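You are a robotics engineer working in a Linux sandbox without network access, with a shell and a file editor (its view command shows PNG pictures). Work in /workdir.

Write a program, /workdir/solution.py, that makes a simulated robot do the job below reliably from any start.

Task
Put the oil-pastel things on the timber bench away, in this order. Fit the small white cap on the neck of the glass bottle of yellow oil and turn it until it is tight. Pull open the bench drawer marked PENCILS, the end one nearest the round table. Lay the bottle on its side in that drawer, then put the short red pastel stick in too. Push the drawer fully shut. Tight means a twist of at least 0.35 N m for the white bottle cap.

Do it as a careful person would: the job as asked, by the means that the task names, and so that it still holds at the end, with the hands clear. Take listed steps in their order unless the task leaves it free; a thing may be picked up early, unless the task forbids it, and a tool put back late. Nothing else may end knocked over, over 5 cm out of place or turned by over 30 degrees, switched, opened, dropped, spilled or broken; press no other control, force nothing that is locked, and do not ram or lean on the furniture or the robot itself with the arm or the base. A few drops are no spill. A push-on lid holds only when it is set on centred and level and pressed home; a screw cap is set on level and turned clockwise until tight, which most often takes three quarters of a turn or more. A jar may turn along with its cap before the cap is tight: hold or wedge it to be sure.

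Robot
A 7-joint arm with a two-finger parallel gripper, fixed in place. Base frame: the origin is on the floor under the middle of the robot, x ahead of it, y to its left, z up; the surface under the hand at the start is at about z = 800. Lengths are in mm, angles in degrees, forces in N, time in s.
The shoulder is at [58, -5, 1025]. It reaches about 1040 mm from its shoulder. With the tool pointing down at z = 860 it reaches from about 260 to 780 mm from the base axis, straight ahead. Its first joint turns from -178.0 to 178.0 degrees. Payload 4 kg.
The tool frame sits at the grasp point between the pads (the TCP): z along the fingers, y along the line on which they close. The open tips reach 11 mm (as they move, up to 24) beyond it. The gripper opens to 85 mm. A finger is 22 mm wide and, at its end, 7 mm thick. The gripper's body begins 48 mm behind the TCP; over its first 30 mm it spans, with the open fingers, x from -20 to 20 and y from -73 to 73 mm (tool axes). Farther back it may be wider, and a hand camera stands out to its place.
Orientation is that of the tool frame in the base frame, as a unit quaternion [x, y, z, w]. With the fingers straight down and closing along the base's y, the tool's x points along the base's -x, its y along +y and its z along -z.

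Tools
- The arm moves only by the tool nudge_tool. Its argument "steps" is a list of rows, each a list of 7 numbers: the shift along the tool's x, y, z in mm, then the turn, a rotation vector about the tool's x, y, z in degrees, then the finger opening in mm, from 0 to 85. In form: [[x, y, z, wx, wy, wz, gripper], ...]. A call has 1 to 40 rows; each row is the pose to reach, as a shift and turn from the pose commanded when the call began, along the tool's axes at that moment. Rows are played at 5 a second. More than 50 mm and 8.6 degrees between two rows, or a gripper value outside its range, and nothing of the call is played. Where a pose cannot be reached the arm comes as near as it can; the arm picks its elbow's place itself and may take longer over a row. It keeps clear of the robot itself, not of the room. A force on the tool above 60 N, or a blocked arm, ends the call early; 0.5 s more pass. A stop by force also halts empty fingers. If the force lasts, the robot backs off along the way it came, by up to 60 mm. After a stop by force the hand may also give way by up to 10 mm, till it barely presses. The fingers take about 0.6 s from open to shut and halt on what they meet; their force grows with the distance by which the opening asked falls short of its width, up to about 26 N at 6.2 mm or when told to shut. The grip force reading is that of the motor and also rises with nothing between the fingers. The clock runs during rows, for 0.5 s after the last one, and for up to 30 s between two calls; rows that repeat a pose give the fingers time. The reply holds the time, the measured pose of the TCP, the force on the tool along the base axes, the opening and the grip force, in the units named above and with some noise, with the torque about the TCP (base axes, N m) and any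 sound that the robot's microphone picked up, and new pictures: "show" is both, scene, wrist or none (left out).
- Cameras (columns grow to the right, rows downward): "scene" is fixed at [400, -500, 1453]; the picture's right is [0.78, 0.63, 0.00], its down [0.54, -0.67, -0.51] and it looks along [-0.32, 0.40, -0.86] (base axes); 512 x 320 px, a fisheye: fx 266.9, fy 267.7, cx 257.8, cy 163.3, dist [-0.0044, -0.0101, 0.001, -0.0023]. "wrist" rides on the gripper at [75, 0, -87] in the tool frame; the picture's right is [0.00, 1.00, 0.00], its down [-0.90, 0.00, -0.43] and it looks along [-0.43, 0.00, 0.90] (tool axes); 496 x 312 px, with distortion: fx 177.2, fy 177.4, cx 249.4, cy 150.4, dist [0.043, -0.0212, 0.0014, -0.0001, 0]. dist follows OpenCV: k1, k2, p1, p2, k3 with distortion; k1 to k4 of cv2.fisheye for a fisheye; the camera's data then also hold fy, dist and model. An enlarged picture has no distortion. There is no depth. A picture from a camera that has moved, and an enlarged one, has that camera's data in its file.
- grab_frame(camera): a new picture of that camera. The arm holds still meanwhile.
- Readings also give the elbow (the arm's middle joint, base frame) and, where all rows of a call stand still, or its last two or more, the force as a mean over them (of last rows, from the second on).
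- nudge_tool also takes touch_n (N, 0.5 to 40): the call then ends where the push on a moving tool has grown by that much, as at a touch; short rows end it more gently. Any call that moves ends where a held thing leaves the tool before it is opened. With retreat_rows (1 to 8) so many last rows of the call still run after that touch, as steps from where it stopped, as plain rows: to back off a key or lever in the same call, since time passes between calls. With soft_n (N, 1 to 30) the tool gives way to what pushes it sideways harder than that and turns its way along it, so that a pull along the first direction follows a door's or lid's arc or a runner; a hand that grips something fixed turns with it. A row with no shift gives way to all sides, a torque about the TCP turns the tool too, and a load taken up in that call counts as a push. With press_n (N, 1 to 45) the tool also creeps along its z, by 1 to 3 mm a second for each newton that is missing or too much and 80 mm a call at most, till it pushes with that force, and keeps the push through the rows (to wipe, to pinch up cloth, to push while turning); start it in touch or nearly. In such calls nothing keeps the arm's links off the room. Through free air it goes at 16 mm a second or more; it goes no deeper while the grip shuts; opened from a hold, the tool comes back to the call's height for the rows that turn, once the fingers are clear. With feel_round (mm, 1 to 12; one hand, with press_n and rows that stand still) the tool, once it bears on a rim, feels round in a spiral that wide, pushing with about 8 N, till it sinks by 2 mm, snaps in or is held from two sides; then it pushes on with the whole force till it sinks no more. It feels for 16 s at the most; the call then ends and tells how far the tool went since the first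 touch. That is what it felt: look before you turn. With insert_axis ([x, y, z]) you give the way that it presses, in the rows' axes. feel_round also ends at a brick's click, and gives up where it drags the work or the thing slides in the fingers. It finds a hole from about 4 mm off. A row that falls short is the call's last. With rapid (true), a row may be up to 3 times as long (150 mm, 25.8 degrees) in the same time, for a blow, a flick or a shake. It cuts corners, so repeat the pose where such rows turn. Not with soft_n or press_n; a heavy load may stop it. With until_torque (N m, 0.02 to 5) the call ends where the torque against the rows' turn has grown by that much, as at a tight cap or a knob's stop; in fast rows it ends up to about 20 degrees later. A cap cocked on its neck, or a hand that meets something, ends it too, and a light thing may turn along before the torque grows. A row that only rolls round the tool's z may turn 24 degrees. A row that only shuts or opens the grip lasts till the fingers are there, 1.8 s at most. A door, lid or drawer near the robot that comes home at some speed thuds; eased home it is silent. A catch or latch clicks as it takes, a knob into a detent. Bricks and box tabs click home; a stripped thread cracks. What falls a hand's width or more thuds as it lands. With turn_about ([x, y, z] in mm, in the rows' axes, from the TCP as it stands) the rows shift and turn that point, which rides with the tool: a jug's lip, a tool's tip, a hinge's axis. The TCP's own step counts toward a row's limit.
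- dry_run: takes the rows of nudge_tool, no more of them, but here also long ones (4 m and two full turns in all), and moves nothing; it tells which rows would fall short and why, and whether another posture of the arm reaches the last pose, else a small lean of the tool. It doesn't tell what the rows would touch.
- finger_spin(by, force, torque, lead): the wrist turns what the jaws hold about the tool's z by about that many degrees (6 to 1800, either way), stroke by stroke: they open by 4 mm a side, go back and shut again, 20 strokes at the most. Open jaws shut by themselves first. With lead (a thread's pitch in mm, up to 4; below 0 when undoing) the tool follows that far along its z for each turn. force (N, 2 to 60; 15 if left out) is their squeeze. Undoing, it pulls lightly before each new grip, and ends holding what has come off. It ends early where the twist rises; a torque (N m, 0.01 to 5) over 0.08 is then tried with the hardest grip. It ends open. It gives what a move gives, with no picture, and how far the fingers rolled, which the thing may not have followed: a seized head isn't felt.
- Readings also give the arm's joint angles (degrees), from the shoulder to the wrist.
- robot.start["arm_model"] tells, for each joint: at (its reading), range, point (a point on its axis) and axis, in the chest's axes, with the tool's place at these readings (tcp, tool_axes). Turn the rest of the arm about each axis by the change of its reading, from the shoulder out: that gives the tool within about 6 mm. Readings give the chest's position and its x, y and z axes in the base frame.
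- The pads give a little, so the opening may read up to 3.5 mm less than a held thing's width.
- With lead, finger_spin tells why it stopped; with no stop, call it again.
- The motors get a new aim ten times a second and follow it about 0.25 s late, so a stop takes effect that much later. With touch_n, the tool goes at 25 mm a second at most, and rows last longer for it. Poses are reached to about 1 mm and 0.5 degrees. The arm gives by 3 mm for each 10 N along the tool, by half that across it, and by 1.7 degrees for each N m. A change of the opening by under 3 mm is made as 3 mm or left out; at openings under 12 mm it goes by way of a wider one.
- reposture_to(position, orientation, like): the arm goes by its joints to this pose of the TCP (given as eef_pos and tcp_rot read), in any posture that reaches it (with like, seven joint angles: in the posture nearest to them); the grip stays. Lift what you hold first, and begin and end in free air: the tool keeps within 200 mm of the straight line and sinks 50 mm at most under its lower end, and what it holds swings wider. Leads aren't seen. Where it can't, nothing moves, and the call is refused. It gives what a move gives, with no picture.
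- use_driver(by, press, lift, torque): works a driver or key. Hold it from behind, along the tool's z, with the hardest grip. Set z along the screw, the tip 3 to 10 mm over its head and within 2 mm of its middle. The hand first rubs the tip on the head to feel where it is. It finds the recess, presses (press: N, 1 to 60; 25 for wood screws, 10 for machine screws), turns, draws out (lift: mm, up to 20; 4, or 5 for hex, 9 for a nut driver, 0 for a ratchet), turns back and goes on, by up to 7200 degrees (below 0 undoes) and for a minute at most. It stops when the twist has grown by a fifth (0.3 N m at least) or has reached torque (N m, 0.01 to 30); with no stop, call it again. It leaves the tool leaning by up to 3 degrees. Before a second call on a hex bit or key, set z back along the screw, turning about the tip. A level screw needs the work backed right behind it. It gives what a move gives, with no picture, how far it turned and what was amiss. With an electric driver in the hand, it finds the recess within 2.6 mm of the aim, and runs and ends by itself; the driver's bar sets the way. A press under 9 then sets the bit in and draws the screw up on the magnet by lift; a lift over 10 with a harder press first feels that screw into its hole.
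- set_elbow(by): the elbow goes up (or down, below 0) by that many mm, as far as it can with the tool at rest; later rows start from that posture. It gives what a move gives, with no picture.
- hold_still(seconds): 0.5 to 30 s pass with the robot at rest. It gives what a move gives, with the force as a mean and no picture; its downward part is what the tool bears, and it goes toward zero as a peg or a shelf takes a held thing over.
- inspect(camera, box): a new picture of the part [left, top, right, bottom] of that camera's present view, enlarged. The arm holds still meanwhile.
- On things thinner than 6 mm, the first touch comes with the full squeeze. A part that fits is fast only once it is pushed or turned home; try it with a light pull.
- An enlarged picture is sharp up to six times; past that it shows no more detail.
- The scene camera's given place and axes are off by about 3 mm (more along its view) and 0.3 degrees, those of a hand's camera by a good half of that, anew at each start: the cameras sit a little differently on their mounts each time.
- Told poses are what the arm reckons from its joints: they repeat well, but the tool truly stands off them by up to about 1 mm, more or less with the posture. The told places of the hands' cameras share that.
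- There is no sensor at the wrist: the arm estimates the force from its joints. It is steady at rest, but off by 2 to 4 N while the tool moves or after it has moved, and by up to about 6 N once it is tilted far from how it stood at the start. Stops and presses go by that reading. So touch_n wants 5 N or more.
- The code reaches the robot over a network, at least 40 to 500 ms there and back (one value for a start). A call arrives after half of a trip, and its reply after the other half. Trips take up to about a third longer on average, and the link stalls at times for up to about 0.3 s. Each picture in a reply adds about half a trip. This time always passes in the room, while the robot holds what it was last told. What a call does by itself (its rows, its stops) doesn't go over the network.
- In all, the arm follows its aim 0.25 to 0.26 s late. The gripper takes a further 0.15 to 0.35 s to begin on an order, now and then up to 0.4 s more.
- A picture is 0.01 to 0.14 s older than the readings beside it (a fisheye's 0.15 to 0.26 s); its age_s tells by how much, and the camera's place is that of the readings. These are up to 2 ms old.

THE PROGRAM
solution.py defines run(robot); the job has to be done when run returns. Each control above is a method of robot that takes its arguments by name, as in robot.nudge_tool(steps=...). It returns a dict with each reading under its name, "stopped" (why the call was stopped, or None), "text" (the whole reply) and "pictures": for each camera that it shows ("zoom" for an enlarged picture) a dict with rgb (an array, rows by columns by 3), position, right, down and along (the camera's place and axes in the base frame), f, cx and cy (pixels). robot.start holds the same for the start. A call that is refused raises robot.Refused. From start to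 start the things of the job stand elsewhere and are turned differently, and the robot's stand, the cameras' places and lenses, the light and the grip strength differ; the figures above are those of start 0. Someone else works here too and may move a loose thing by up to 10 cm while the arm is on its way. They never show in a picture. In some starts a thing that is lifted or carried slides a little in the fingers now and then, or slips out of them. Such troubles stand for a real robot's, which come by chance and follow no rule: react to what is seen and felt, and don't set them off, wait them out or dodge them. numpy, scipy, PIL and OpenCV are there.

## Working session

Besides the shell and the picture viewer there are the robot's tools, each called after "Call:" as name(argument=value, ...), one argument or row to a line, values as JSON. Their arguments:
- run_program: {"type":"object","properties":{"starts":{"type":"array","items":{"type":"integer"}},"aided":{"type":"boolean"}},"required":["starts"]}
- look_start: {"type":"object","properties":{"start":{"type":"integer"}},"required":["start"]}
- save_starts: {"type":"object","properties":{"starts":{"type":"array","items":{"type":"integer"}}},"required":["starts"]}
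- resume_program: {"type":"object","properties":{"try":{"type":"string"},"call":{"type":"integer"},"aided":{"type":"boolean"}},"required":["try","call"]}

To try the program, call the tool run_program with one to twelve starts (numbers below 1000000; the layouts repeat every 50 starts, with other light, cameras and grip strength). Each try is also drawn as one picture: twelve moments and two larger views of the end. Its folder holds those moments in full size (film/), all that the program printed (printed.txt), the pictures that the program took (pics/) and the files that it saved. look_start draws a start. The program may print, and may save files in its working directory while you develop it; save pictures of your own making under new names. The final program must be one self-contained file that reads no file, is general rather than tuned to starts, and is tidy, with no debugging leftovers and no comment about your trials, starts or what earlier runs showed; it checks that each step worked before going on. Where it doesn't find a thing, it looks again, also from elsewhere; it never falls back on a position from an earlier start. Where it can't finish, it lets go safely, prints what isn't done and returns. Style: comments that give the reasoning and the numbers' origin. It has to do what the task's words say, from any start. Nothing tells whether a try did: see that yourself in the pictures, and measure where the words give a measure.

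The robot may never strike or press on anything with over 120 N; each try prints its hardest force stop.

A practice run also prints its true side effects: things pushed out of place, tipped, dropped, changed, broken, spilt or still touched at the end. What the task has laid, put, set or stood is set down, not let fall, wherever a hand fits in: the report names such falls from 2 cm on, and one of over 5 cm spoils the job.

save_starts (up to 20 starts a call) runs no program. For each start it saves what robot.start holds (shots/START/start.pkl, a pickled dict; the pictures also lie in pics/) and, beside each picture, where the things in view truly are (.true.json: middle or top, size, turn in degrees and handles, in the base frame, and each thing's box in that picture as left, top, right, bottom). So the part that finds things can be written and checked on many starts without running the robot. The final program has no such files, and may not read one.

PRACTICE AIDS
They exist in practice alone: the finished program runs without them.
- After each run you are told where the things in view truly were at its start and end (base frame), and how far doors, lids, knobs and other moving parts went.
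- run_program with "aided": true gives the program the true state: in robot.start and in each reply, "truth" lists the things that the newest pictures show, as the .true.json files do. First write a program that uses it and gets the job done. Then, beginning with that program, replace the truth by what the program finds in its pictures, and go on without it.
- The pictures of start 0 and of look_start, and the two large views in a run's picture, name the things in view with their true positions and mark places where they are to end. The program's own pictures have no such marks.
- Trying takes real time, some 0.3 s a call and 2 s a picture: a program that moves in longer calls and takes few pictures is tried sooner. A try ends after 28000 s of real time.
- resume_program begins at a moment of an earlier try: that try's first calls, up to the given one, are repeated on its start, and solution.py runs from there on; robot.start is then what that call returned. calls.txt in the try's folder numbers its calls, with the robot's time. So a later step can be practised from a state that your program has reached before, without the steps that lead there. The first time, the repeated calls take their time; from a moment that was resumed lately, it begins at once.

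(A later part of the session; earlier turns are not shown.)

```bash
cd /workdir; ls dev dev/parts runs | head -150; wc -l dev/parts/*; cat dev/parts/c1_eyes.py
```

```text
dev:
bd.py
build.sh
e1.py
e2.py
e3.py
e4.py
ends.py
fake.py
fault.py
fk.sh
kin.py
m1.py
mont.py
movers.py
movers2.py
movers3.py
moves.py
old
parts
pq.sh
pr.sh
show.py
slides.py
summ.py
t1.py
t10.py
t11.py
t12.py
t13.py
t14.py
t15.py
t16.py
t17.py
t18.py
t19.py
t2.py
t20.py
t21.py
t22.py
t23.py
t24.py
t25.py
t26.py
t27.py
t28.py
t29.py
t3.py
t30.py
t31.py
t32.py
t33.py
t34.py
t35.py
t36.py
t37.py
t38.py
t39.py
t4.py
t40.py
t41.py
t5.py
t6.py
t7.py
t8.py
t9.py
truth.py
vl.py
vv.py
xlib.py

dev/parts:
a_head.py
b_plan.py
c0_thing.py
c1_eyes.py
c1_view.py
d_job.py
x_shim.py
y_log.py
z_collect.py
z_fault.py

runs:
002_start1
004_start0
005_start15
006_start15
007_start15
008_start15
009_start0
010_start0
011_start0
012_start0
013_start0
014_start0
015_start0
015_start101
015_start102
015_start103
015_start104
015_start105
015_start106
015_start107
015_start108
015_start109
015_start110
015_start15
016_start0
017_start0
018_start104
018_start108
019_start108
020_start108
021_start108
022_start108
023_start108
024_start108
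024_start111
024_start112
024_start113
025_start114
025_start115
025_start116
025_start117
025_start118
025_start119
025_start120
025_start121
025_start122
025_start123
025_start124
025_start125
026_start126
026_start127
027_start116
027_start126
027_start128
027_start129
027_start130
027_start131
027_start132
027_start133
027_start134
027_start135
027_start136
027_start137
028_start132
029_start132
029_start138
   145 dev/parts/a_head.py
   309 dev/parts/b_plan.py
    71 dev/parts/c0_thing.py
   353 dev/parts/c1_eyes.py
   223 dev/parts/c1_view.py
   761 dev/parts/d_job.py
    69 dev/parts/x_shim.py
    57 dev/parts/y_log.py
     8 dev/parts/z_collect.py
    51 dev/parts/z_fault.py
  2047 total


class View:
    """A picture with its camera, taken with the hand at a pose and the fingers at a width."""

    def __init__(self, picture, pose, width):
        self.position = np.array(picture["position"], float)
        self.axes = np.column_stack([picture["right"], picture["down"], picture["along"]])
        self.focal = np.array([picture["f"], picture.get("fy", picture["f"])])
        self.centre = np.array([picture["cx"], picture["cy"]])
        self.distortion = np.array(picture.get("dist", np.zeros(5)), float)
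        self.size = np.array(picture["rgb"].shape[1::-1])
        # Differences of logarithms don't depend on the exposure or the colour cast.
        red, green, blue = np.log(np.moveaxis(picture["rgb"], 2, 0).astype(np.float32) + 12)
        self.bright = green
        self.white = blue + 2 * (blue - red)        # white over wood over oil
        self.plain = blue - red                     # steel over wood, in sun or shade
        self.red = red - 1.5 * green + 0.5 * blue   # the pastel over wood and oil
        # What the gripper hides: the hulls of its fingers and its body, in the tool frame.
        half, tip = width / 2, 26 - width / 7
        finger = np.array([(12, half - 2, tip), (12, half + 10, tip), (-12, half - 2, tip - 20), (14, 75, -55),
                           (14, 42 + 0.7 * half, -27), (20, 0.7 * half - 4, -60), (20, 0.7 * half, -80), (20, 75, -80)])
        self.hidden = np.zeros(green.shape, np.uint8)
        for part in (finger, finger * (1, -1, 1), list(itertools.product([20], (-45, 45), (-52, -80)))):
            cv2.fillConvexPoly(self.hidden, cv2.convexHull(self.project(to_base(pose, part)).astype(np.int32)), 1)

    def project(self, points):
        """Column and row of points; far outside the picture for those that are behind."""
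        local = (points - self.position) @ self.axes
        flat = local[..., :2] / np.maximum(local[..., 2:], 1e-3)
        x, y = flat[..., :1], flat[..., 1:]
        k1, k2, p1, p2, k3 = self.distortion
        # The polynomial holds within the picture only, and would fold far points back into it.
        square = np.minimum(x * x + y * y, 3)
        bend = 1 + square * (k1 + square * (k2 + square * k3)) + 2 * np.clip(p1 * y + p2 * x, -0.01, 0.01)
        return np.clip((flat * bend + square * (p2, p1)) * self.focal + self.centre, -9999, 9999)

    def pixel_size(self, point):
        """In mm, at a point."""
        return np.linalg.norm(point - self.position) / self.focal[0]

    def sample(self, image, points):
        """An image's values at rows of points; NaN outside of it and behind the gripper."""
        return cv2.remap(np.where(self.hidden, np.float32("nan"), image), self.project(points).astype(np.float32),
                         None, cv2.INTER_LINEAR, borderValue=np.nan)

    def likeness(self, points):
        """An image of how like each pixel is to most of those points; blank if they don't show.
        The spreads are about twice those that grain and dappled shade give to the bench top."""
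        unlike = 1.0
        for image, spread in (self.bright, 0.45), (blurred(self.plain, 1), 0.2), (blurred(self.red, 1), 0.1):
            values = self.sample(image, np.array([points]))
            if np.isfinite(values).sum() < 20:
                return np.zeros_like(image)
            unlike += ((image - np.nanmedian(values)) / spread) ** 2
        return 1.5 / unlike

    def edge_score(self, image, points, tangents, weights, reach):
        """How well each row of points lies on edges of the image, from -1 to 1.

        Seen along its tangent, an edge is to be higher on the left.  It is
        sampled reach mm to either side; no one point counts for too much.
        """
        image = blurred(image, np.clip(0.5 * reach / self.pixel_size(points.mean(axis=(0, 1))), 0.5, 12))
        across = reach * unit(np.cross(tangents, points - self.position))
        step = np.nan_to_num(self.sample(image, points + across) - self.sample(image, points - across))
        return step / (np.abs(step) + 0.25) @ weights / weights.sum()


def blurred(image, pixels):
    return cv2.GaussianBlur(image, (0, 0), pixels)


def climb(score, start, reach, finest):
    """Refine three numbers, all in mm, on ever finer grids; gives them and their score."""
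    steps = np.array(list(itertools.product(range(-2, 3), repeat=3)))
    while True:
        for _ in range(4):
            tries = start + 0.5 * reach * steps
            scores = score(tries, reach)
            start = tries[np.argmax(scores)]
            if np.abs(steps[np.argmax(scores)]).max() < 2:
                break
        if reach <= finest:
            return start, scores.max()
        reach /= 2


def polyline(corners, spacing):
    """Points and tangents along straight edges."""
    points = [np.linspace(a, b, int(np.linalg.norm(b - a) / spacing) + 2)[1:-1]
              for a, b in zip(np.array(corners[:-1], float), corners[1:])]
    return np.vstack(points), np.vstack([np.tile(unit(row[-1] - row[0]), (len(row), 1)) for row in points])


# ---- the bench

def rough_bench(views):
    """A first bench frame, or None: its top is pale and smooth, the ground darker or speckled."""
    cell, half, arm = 16.0, 150, 75
    offsets = cell * np.arange(-half, half + 1)
    plane = np.dstack([*np.meshgrid(offsets, offsets), np.full((len(offsets),) * 2, BENCH_Z)])
    votes = []
    for view in views:
        grain = np.abs(blurred(view.bright, 1.2) - blurred(view.bright, 3))
        # In sun and shade this is about 9.5 for the top, and 7 to 8 for the ground.
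        smooth = blurred(view.bright, 3) - np.log(blurred(grain, 3) + 0.003)
        votes.append(view.sample(np.tanh(smooth - 8.4), plane))
    votes = (np.nansum(votes, axis=0) / np.maximum(np.isfinite(votes).sum(axis=0), 1)).astype(np.float32)
    corners, around = plane[arm:-arm, arm:-arm], plane[half - arm:half + arm + 1, half - arm:half + arm + 1]
    best, bench = 0, None
    for heading in range(0, 360, 3):
        inward, left = level(heading), level(heading + 90)
        x, y = around @ inward, around @ left
        # Left out are the canvases, the chairs, and the drawers' fronts that may show under the edge.
        bare = (x > 0) & (y < 0) & (x < np.where(y > CLUTTER_Y, 650, CLUTTER_X))
        ground = ((x < -40) | (y > 20) & (x < 300)) * np.exp(-np.maximum(-x, y).clip(0) / 300)
        template = bare - ground - 0.5 * ((y > 0) & (y < 100) & (x > 300))
        beside_robot = np.maximum(corners @ inward, -corners @ left) > 150
        scores = cv2.matchTemplate(votes, template.astype(np.float32), cv2.TM_CCORR)
        _, score, _, (column, row) = cv2.minMaxLoc(scores, beside_robot.astype(np.uint8))
        if score > best:
            best, bench = score, make_pose(at_height(corners[row, column], 0), turn("z", heading))
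    return bench


def fit_bench(views, bench):
    """Refine a bench frame on the top's two edges; gives it, and the score of the worse edge.
    The ground beyond them may be brighter or darker, and has shadows with straight edges too."""
    edges = [polyline([(700, 0, BENCH_Z), (0, 0, BENCH_Z)], 10), polyline([(0, 0, BENCH_Z), (0, -900, BENCH_Z)], 10)]
    images = [view.likeness(to_base(bench, disc(np.array([230, -260, BENCH_Z]), 170, 15))) for view in views]

    def frames(tries):
        return np.array([bench @ make_pose((x, y, 0), turn("z", np.degrees(swing / 400))) for x, y, swing in tries])

    def scores(tries, reach):
        moves = frames(tries).transpose(0, 2, 1)
        for points, tangents in edges:
            shown = [np.isfinite(view.sample(view.bright, to_base(bench, [points]))[0]) + 1e-6 for view in views]
            yield sum(weights.sum() * view.edge_score(image, points @ moves[:, :3, :3] + moves[:, 3:, :3],
                                                      tangents @ moves[:, :3, :3], weights, reach)
                      for view, image, weights in zip(views, images, shown)) / max(np.sum(shown), 20)
    best, _ = climb(lambda tries, reach: sum(scores(tries, reach)), np.zeros(3), 24, 3)
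    return frames([best])[0], min(scores([best], 6))[0]


# ---- the things

# Outlines of round things, as seen from any side.  A row holds a point, its tangent
# and a weight.  Points and tangents count along four ways: toward the camera across
# the axis, to the picture's right, along the axis from the foot, and the picture's up.

def rim(height, radius, begin, end, weight, count=12):
    """Part of a circle round the axis; 0 degrees is nearest to the camera.
    With rising angles the whiter side is above the near half, and within the far one."""
    angle, way = np.radians(np.linspace(begin, end, count)), np.sign(end - begin)
    cos, sin, one = np.cos(angle), np.sin(angle), np.ones(count)
    return np.column_stack([radius * cos, radius * sin, height * one, 0 * one,
                            -way * sin, way * cos, 0 * one, 0 * one, weight / count * one])


def flanks(begin, end, radius, weight, count=4):
    """Both sides of a cylinder; with rising heights it is whiter than what is behind it."""
    return np.array([(0, side * radius, height, 0, 0, 0, side * np.sign(end - begin), 0, weight / count / 2)
                     for side in (-1, 1) for height in np.linspace(begin, end, count)])


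def dome(height, radius, weight, count=5):
    """Both sides of a dark half ball, short of its top."""
    return np.array([(0, side * radius * np.cos(angle), height, radius * np.sin(angle),
                      0, np.sin(angle), 0, -side * np.cos(angle), weight / count / 2)
                     for side in (-1, 1) for angle in np.radians(np.linspace(0, 35, count))])


def stick_ends(length, weight):
    """The upper and lower edges at both ends of a square stick."""
    return np.array([(near, across, height, 0, 0, way, 0, 0, weight / 8)
                     for height, way in ((0, 1), (length, -1)) for near in (-5, 5) for across in (-3, 3)])


# Heights and radii as fitted to wrist pictures.  The glass neck hardly shows; the white ring under it does.
RING = np.vstack([rim(119.0, 15.1, -90, 90, 2), rim(125.2, 12.5, 80, -80, 1.5)])
LABEL = np.vstack([rim(76.2, BOTTLE_RADIUS, 75, -75, 2), rim(19.3, BOTTLE_RADIUS, -75, 75, 1)])
BODY = np.vstack([LABEL, flanks(90, 80, BOTTLE_RADIUS, 1, 2), dome(90, BOTTLE_RADIUS, 1)])
CAPPED_TOP = np.vstack([rim(119.0, 15.1, -70, 70, 1.5), rim(146.1, 17.3, 100, 260, 1), flanks(128, 143, 17.3, 1.5)])
CAP = np.vstack([rim(21.3, 17.3, 90, 270, 4.5), flanks(5, 16, 17.3, 1, 2),
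                 rim(21.3, 17.3, -80, 80, 2), rim(0, 17.3, -80, 80, 2.5)])
# Of a cap on its side, the end that faces the camera counts as its top.
LYING_CAP = np.vstack([rim(21.3, 17.3, 90, 270, 4), flanks(4, 18, 17.3, 3, 3), rim(0, 17.3, -80, 80, 3)])
CAP_HOLLOW = rim(21.5, 13.9, 180, -165, 1, 24)
HELD_CAP = np.vstack([rim(21.3, 17.15, 110, 250, 1, 20), rim(0, 17.15, -80, 80, 1, 20)])
PASTEL = np.vstack([flanks(4, PASTEL_LENGTH - 4, 6.8, 2, 8), stick_ends(PASTEL_LENGTH, 1)])
HANDLE_BAR = flanks(-40, 40, 4.1, 1, 10)
# The PENCILS label, from the bar's middle along the bench's axes.
HANDLE_LABEL = polyline([(37.5, 40, 29), (37.5, -40, 29), (37.5, -40, 49.3), (37.5, 40, 49.3), (37.5, 40, 29)], 5)

# In an enlarged picture a thing in full view scores about 0.7, and other things 0.2 to 0.4.  The bottle
# scores less where the gap in its label faces the camera, the cap where the sun bleaches the wood.
ENOUGH, SURE = {"bottle": 0.38, "cap": 0.44, "pastel": 0.48}, 0.6


def lay_out(view, outline, feet, axes):
    """An outline's points, tangents and weights, for things with these feet and axes."""
    axes = np.broadcast_to(axes, feet.shape)
    back = unit(view.position - feet - outline[:, 2].mean() * axes)
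    right = unit(np.cross(axes, back) + 1e-9)
    ways = np.stack([np.cross(right, axes), right, axes, np.cross(back, right)], axis=1)
    return feet[:, None] + outline[:, :4] @ ways, outline[:, 4:8] @ ways, outline[:, 8]


def rate(view, thing, shifts, reach, outline=None):
    """How well a picture shows the thing after each of those shifts."""
    if outline is None:
        bottle = np.vstack([BODY, CAPPED_TOP if thing.capped else RING])
        outline = {"cap": LYING_CAP if thing.lying else CAP, "pastel": PASTEL, "bottle": bottle}[thing.name]
    middles, headings = thing.shift_by(shifts)
    angles = np.radians(headings)
    axes = np.column_stack([np.cos(angles), np.sin(angles), 0 * angles]) if thing.lying else UP
    image = view.red if thing.name == "pastel" else view.white
    return view.edge_score(image, *lay_out(view, outline, middles - thing.length / 2 * axes, axes), reach)


def fit(view, thing):
    """The thing as it best fits a picture near its given place, and the score."""
    def score(shifts, reach):
        # Its height is known, but for the few mm that the camera may be off.
        return rate(view, thing, shifts, reach) - 0.003 * (shifts[:, 2] * (not thing.lying)) ** 2
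    finest = max(2.0 if thing.lying and thing.name != "cap" else 0.5, 1.2 * view.pixel_size(thing.middle))
    best, quality = climb(score, np.zeros(3), 4.0, finest)
    return thing.shifted(best), quality


def scan(view, thing, places, count):
    """The likeliest few of many places for a thing, well apart, as fits with their scores."""
    angles = np.arange(0, 180 if thing.name == "pastel" else 360, 15 if thing.lying else 360)
    shifts = np.vstack([np.column_stack([(places - thing.middle)[:, :2], np.full(len(places), swing)])
                        for swing in np.radians(angles) * thing.footprint])
    scores = np.concatenate([rate(view, thing, part, 4.0) for part in np.array_split(shifts, 1 + len(shifts) // 4000)])
    found = []
    for _ in range(count):
        best = shifts[np.argmax(scores)]
        found.append(fit(view, thing.shifted(best)))
        scores[np.linalg.norm((shifts - best)[:, :2], axis=1) < 25] = -1
    return found


def disc(centre, radius, spacing=4.0):
    """A horizontal grid of points."""
    offsets = spacing * np.arange(-(radius // spacing), radius // spacing + 1)
    return centre + np.array([(x, y, 0) for x in offsets for y in offsets if np.hypot(x, y) <= radius])


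class Eyes:
    """Takes wrist pictures and finds things in them."""

    def __init__(self, hand):
        self.hand = hand
        # The camera rides on the hand, so one picture tells where a point will lie in any other.
        self.first_pose = hand.pose
        self.first_view = View(hand.reading["pictures"]["wrist"], hand.pose, hand.width)

    def view(self):
        picture = self.hand.robot.grab_frame(camera="wrist")["pictures"]["wrist"]
        return View(picture, self.hand.pose, self.hand.width)

    def zoom(self, point, span, width=None):
        """An enlarged picture that shows span mm round a point.  It has an exposure of
        its own, and so also shows what the sun bleaches in the whole picture."""
        first = self.first_view
        point = to_base(self.first_pose, to_local(self.hand.pose, point))
        pixels = first.project(point + span / 2 * np.vstack([first.axes.T[:2], -first.axes.T[:2]]))
        extent = first.size * np.clip((np.ptp(pixels, axis=0) / first.size).max(), 0.17, 1)
        corner = np.clip(pixels.mean(axis=0) - extent / 2, 0, first.size - extent)
        reply = self.hand.robot.inspect(camera="wrist", box=[int(edge) for edge in (*corner, *(corner + extent))])
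        return View(reply["pictures"]["zoom"], self.hand.pose, width or self.hand.width)

    def close_look(self, thing):
        """The best fit within 30 mm of a thing's supposed place, and its score."""
        view = self.zoom(thing.middle, thing.length + 75)

        def best(state):
            state = state.resting_on(BENCH_Z if state.on_top else DRAWER_FLOOR_Z)
            seen, score = max(scan(view, state, disc(state.middle, 30), 2), key=lambda found: found[1])
            # An outline that is free to turn fits anything about 0.1 better than the upright one does.
            return seen, score - 0.1 * state.fallen
        if thing.name != "cap":
            return best(thing)
        cap, score = best(Thing("cap", thing.middle))
        if score < SURE:
            cap, score = max((cap, score), best(Thing("cap", thing.middle, lying=True)), key=lambda found: found[1])
        # Upside down, the edge of its dark hollow scores 0.7; its plain top, under 0.2.
        hollow = lay_out(view, CAP_HOLLOW, at_height(cap.middle, cap.floor)[None], UP)
        return cap._replace(inverted=not cap.lying and view.edge_score(view.bright, *hollow, 1.5)[0] > 0.35), score

    def find(self, view, guesses, best=None, best_score=0):
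        """Look in a picture for a thing, given as pairs of how and where it may lie.  Its likeliest
        places are then checked in enlarged pictures.  Gives it, or else the best that was known."""
        likely = [found for thing, places in guesses for found in scan(view, thing, places, 3)]
        for thing, score in sorted(likely, key=lambda found: -found[1])[:3]:
            if score > 0.6 * ENOUGH[thing.name] and best_score < SURE:
                thing, score = self.close_look(thing)
                if score > max(best_score, ENOUGH[thing.name]):
                    best, best_score = thing, score
        return best

    def find_again(self, thing):
        """A thing where it was, or as far off as someone may have moved it; else None."""
        seen, score = self.close_look(thing)
        # A poorer fit will do where it is at the very place.
        if score > SURE or score > 0.85 * ENOUGH[thing.name] and thing.change_to(seen) < 10:
            return seen
        best = seen if score > ENOUGH[thing.name] else None
        return self.find(self.view(), [(thing, disc(thing.middle, 130))], best, score)

    def sag(self, bottle, gripped):
        """How far the capped bottle, which stood as given when it was gripped from that pose,
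        has since slid toward its foot.  The picture is read as if the hand were still there."""
        view, back = self.view(), gripped @ np.linalg.inv(self.hand.pose)
        view.position, view.axes = to_base(back, view.position), back[:3, :3] @ view.axes
        shifts = np.vstack([disc(-drop * UP, 4.5, 1.5) for drop in range(-4, 45, 2)])
        return -shifts[np.argmax(rate(view, bottle, shifts, 1.5, CAPPED_TOP)), 2]

    def cap_and_neck(self, cap, bottle):
        """The held cap's middle and the mouth of the bottle under it, each None if it
        doesn't show.  Both come from one picture, so that the camera's errors cancel."""
        view = self.zoom(cap.middle - 15 * UP, 75, width=85.0)
        places = []
        for thing, outline, enough in ((cap, HELD_CAP, 0.35), (bottle, RING, 0.55)):
            shifts = np.vstack([disc(height * UP, 10, 1.5) for height in (-6, -3, 0, 3)])
            start = shifts[np.argmax(rate(view, thing, shifts, 1.5, outline))]
            best, score = climb(lambda tries, reach: rate(view, thing, tries, reach, outline), start, 1.0, 0.25)
            places.append(thing.middle + best if score > enough else None)
        middle, neck = places
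        return middle, None if neck is None else neck + BOTTLE_HEIGHT / 2 * UP

    def find_handle(self, bench, expected):
        """The middle of the bar that has the label over it, anywhere along the drawer's way, or None."""
        axes = bench[:3, :3].T
        for span in (170, 1000):
            view = self.zoom(expected + 15 * UP, span)

            def score(shifts, reach):
                middles = expected + shifts @ axes
                points, tangents = (rows @ axes for rows in HANDLE_LABEL)
                bar = view.edge_score(view.plain, *lay_out(view, HANDLE_BAR, middles, axes[1]), reach)
                label = view.edge_score(view.white, middles[:, None] + points, tangents, np.ones(len(points)), reach)
                return (bar + label) / 2 - 0.001 * shifts[:, 2] ** 2
            shifts = np.array(list(itertools.product(range(-300, 301, 4), range(-16, 17, 4), (-3, 0, 3))), float)
            start = shifts[np.argmax(score(shifts, 3.0))]
            best, quality = climb(score, start, 2.0, max(1.0, view.pixel_size(expected)))
            if quality > 0.38:
                return expected + best @ axes
        return None
```

```bash
cd /workdir; cat dev/parts/a_head.py; cat dev/t40.py; cat dev/t41.py; cat dev/bd.py
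```

```text
"""Cap the oil bottle, then put it and the red pastel away in the PENCILS drawer.

Everything is found with the wrist camera, because the scene camera need not
show the bench at all.  Lengths are in mm, angles in degrees, forces in N.
Poses are 4 x 4 matrices in the base frame.
"""
import itertools
from collections import Counter, namedtuple

import cv2
import numpy as np
from scipy.spatial.transform import Rotation

# The furniture, measured in wrist pictures.  Bench frame: origin on the floor
# under the top's front corner at the round table's end (the left one for who
# faces the drawers), x into the bench, y to the left.
BENCH_Z = 800.0
BENCH_LENGTH, BENCH_DEPTH = 1700.0, 850.0
CLUTTER_X, CLUTTER_Y = 325.0, -468.0      # canvases and paints fill the top behind and right of this
DRAWER_Y = -283.0                 # middle of the end drawer, the PENCILS one
HANDLE_X, HANDLE_Z, HANDLE_WIDTH = -25.0, 690.0, 10.0
FRONT_X, FRONT_THICKNESS, FRONT_HALF_WIDTH = 13.0, 20.0, 164.0
DRAWER_HALF_WIDTH, DRAWER_FLOOR_Z, DRAWER_TOP_Z = 141.0, 638.0, 756.0

# The things, measured likewise; heights count from their foot.
CAP_RADIUS, CAP_HEIGHT = 17.0, 22.0
BOTTLE_RADIUS, BOTTLE_HEIGHT = 29.0, 143.0
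CAPPED_HEIGHT = 147.0
BOTTLE_GRIP_HEIGHT = 62.0         # about its centre of mass, so it hangs level
PASTEL_LENGTH, PASTEL_WIDTH = 64.0, 12.0

UP = np.array([0.0, 0.0, 1.0])


class Stuck(Exception):
    """A step can't be finished."""


class Slipped(Exception):
    """What was carried has left the fingers, or turned in them."""


# ---------------------------------------------------------------- geometry

def unit(vector):
    return vector / np.linalg.norm(vector, axis=-1, keepdims=True)


def level(heading):
    """The horizontal unit vector with that heading."""
    angle = np.radians(heading)
    return np.array([np.cos(angle), np.sin(angle), 0.0])


def heading_of(vector):
    return np.degrees(np.arctan2(vector[1], vector[0]))


def wrapped(angle, period=360.0):
    return (angle + period / 2) % period - period / 2


def at_height(point, z):
    return np.array([point[0], point[1], z], float)


def apart(a, b):
    """Horizontal distance."""
    return np.hypot(a[0] - b[0], a[1] - b[1])


def turn(axis, angle):
    return Rotation.from_euler(axis, angle, degrees=True).as_matrix()


def make_pose(position, rotation):
    pose = np.eye(4)
    pose[:3, :3], pose[:3, 3] = rotation, position
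    return pose


def tool_pose(position, heading, pitch, roll=0.0):
    """The fingers point along heading, pitch below the horizontal.  Without
    roll they close horizontally and the camera rides on top."""
    z = level(heading) * np.cos(np.radians(pitch)) - UP * np.sin(np.radians(pitch))
    y = level(heading - 90)
    return make_pose(position, np.column_stack([np.cross(y, z), y, z]) @ turn("z", roll))


def heading_and_pitch(pose):
    """Of a tool pose without roll; the pitch in whole degrees."""
    heading = heading_of(pose[:3, 1]) + 90
    return heading, round(np.degrees(np.arctan2(-pose[2, 2], pose[:3, 2] @ level(heading))))


def placed(pose, position):
    return make_pose(position, pose[:3, :3])


def shifted(pose, offset):
    return placed(pose, pose[:3, 3] + offset)


def raised_to(pose, z):
    return placed(pose, at_height(pose[:3, 3], z))


def backed(pose, distance):
    return shifted(pose, -distance * pose[:3, 2])


def rolled(pose, angle):
    return make_pose(pose[:3, 3], pose[:3, :3] @ turn("z", angle))


def to_base(frame, points):
    return np.asarray(points, float) @ frame[:3, :3].T + frame[:3, 3]


def to_local(frame, points):
    return (np.asarray(points, float) - frame[:3, 3]) @ frame[:3, :3]


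# Obstacles are functions that give each point's distance from them.

def box(frame, low, high):
    middle, half = np.add(high, low) / 2, np.subtract(high, low) / 2

    def distance(points):
        beyond = np.abs(to_local(frame, points) - middle) - half
        return np.linalg.norm(np.maximum(beyond, 0), axis=-1) + np.minimum(beyond.max(axis=-1), 0)
    return distance


def rod(start, end, radius):
    start, span = np.asarray(start, float), np.subtract(end, start)

    def distance(points):
        part = np.clip((points - start) @ span / (span @ span), 0, 1)
        return np.linalg.norm(points - start - part[..., None] * span, axis=-1) - radius
    return distance


def distance_from(obstacles, points):
    return np.min([obstacle(points) for obstacle in obstacles], axis=0)
from bd import *
import sys
def mosaic(views, images, plane):
    layers = [view.sample(image, plane) for view, image in zip(views, images)]
    return (np.nansum(layers, axis=0) / np.maximum(np.isfinite(layers).sum(axis=0), 1)).astype(np.float32)
def grid(cell,half,heading=0):
    o = cell * np.arange(-half, half + 1)
    return np.dstack([*np.meshgrid(o, o), np.full((len(o),) * 2, BENCH_Z)]) @ turn('z',heading).T
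def heading_by_seams(views):
    dark = mosaic(views, [np.tanh((blurred(v.bright, 2) - v.bright)/0.05) for v in views], grid(3.0,450))
    def comb(h):
        p = cv2.warpAffine(dark, cv2.getRotationMatrix2D((450, 450), h, 1), dark.shape).sum(axis=0)[:-1]
        f = (p - np.maximum(np.roll(p, 2), np.roll(p, -2))).clip(0).reshape(-1, 50).sum(axis=0)
        return (f+0.5*(np.roll(f,1)+np.roll(f,-1))).max()
    return max(np.arange(0,180,0.5),key=comb)
CELL,HALF,ARM=5.0,420,180
def feats(views,heading):
    plane=grid(CELL,HALF,heading); X,Y=level(heading),level(heading+90)
    def mean(L): return (np.nansum(L,0)/np.maximum(np.isfinite(L).sum(0),1)).astype(np.float32)
    S=[];EX=[];EY=[];R=[];LX=[];LY=[]
    for v in views:
        grain = np.abs(blurred(v.bright, 1.2) - blurred(v.bright, 3))
        smooth = blurred(v.bright, 3) - np.log(blurred(grain, 3) + 0.003)
        S.append(v.sample(np.tanh(smooth-8.4),plane))
        pale=v.sample(blurred(v.pale,1),plane)
        EX.append(np.tanh((np.roll(pale,-2,1)-np.roll(pale,2,1))/0.4)); EY.append(np.tanh((np.roll(pale,2,0)-np.roll(pale,-2,0))/0.4))
        b=cv2.blur(v.sample(v.bright,plane),(1,1)); b=(b+np.roll(b,1,0)+np.roll(b,-1,0))/3
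        R.append(np.tanh((np.minimum(np.roll(b,1,1),np.roll(b,-1,1))-b).clip(0)/0.05))
    S,EX,EY,R=map(mean,(S,EX,EY,R))
    R=R-cv2.blur(R,(15,1)); R=R+np.roll(R,1,1)*.5+np.roll(R,-1,1)*.5
    x,y=np.meshgrid(*[CELL*np.arange(-ARM,ARM+1)]*2)
    bare = (x > 0) & (y < 0) & (x < np.where(y > CLUTTER_Y, 650, CLUTTER_X))
    ground = ((x < -40) | (y > 20) & (x < 300)) * np.exp(-np.maximum(-x, y).clip(0) / 300)
    T=[bare - ground - 0.5 * ((y > 0) & (y < 100) & (x > 300)),(x==0)&(y<0),(y==0)&(x>0),bare&(x%150==0)]
    out=[cv2.matchTemplate(F,(t/np.clip(t,0,None).sum()).astype(np.float32),cv2.TM_CCORR) for F,t in zip((S,EX,EY,R),[t.astype(float) for t in T])]
    c=plane[ARM:-ARM,ARM:-ARM]
    return np.array(out),c,np.maximum(c@X,-c@Y)>150
_init=View.__init__
def init(s,p,*a):
    _init(s,p,*a); red,green,blue=np.log(np.moveaxis(p["rgb"], 2, 0).astype(np.float32) + 12); s.pale=green+6*np.minimum(green-red,-0.03)
View.__init__=init
if __name__=='__main__':
  D=[]
  for s,fs,B in list(cases())[int(sys.argv[1])::2]:
    views=[V(load(f)) for f in fs[:3]]; h=heading_by_seams(views); Fs=[];ds=[]
    for hh in (h,h+180):
        F,c,m=feats(views,hh); d=np.linalg.norm((c-B[:3,3])[...,:2],axis=-1)+1000*(abs(wrapped(hh-heading_of(B[:3,0])))>10)
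        keep=m&((F[0]+F[1]+F[2]+F[3]>np.percentile(F.sum(0)[m],95))|(d<25))
        Fs.append(F[:,keep]); ds.append(d[keep])
    D.append((s,np.hstack(Fs).astype(np.float32),np.concatenate(ds)))
  pickle.dump(D,open(f'/tmp/d40_{sys.argv[1]}.pkl','wb'))
import pickle,numpy as np
D=pickle.load(open('/tmp/d40_0.pkl','rb'))+pickle.load(open('/tmp/d40_1.pkl','rb'))
for w in ((1,0,0,0),(0,1,1,0),(1,1,1,0),(1,1,1,1),(1,1,1,2),(1,0.5,0.5,2),(1,0.5,1,3),(0.5,1,1,3),(1,0.3,0.5,1),(1,0,0.5,2)):
    o=[]
    for s,F,d in D:
        sc=np.array(w)@F; o.append((round(float(sc[d<50].max()/sc[d>=90].max()),2),s,round(d[sc.argmax()])))
    o.sort(); print(w,o[:6],'med',o[len(o)//2][0],'err',np.percentile([x[2] for x in o],[50,90,100]))
print(np.median([F[:,d<25][:,F[:,d<25].sum(0).argmax()] for s,F,d in D],0))
from t6 import *
import collections,os
def frames():
    F=collections.defaultdict(list)
    for d in sorted(glob.glob('/workdir/runs/02[6-9]_*')+glob.glob('/workdir/runs/0[3-9]*')):
        hs=sorted(glob.glob(d+'/v*_find_handle.pkl'))
        if len(hs)>=2:
            B=load(hs[-1])['bench']; F[int(d.split('start')[1])%50].append((B[0,3],B[1,3],heading_of(B[:3,0])))
    return {k:make_pose((*np.median(v,0)[:2],0),turn('z',np.round(np.median(v,0)[2]/45)*45)) for k,v in F.items()},F
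if os.path.exists('/tmp/frames.pkl'): FR=pickle.load(open('/tmp/frames.pkl','rb'))
else:
    FR,F=frames(); pickle.dump(FR,open('/tmp/frames.pkl','wb')); print(len(FR),max(np.ptp(v,axis=0)[:2].max() for v in F.values()),sorted({round(x[2]) for v in F.values() for x in v}))
def cases():
    seen=set()
    for d in sorted(glob.glob('/workdir/runs/02[6-9]_*')+glob.glob('/workdir/runs/0[3-9]*'))[::-1]:
        s=int(d.split('start')[1]); fs=sorted(glob.glob(d+'/v*_find_bench.pkl'))
        if len(fs)<3 or s in seen or s%50 not in FR: continue
        seen.add(s); yield s,fs,FR[s%50]
def err(B,b): return round(float(np.abs([to_local(B,to_base(b,(0,-283,0)))[0],to_local(B,to_base(b,(200,0,0)))[1]]).max()),1), round(float(wrapped(heading_of(b[:3,0])-heading_of(B[:3,0]))),1)
```

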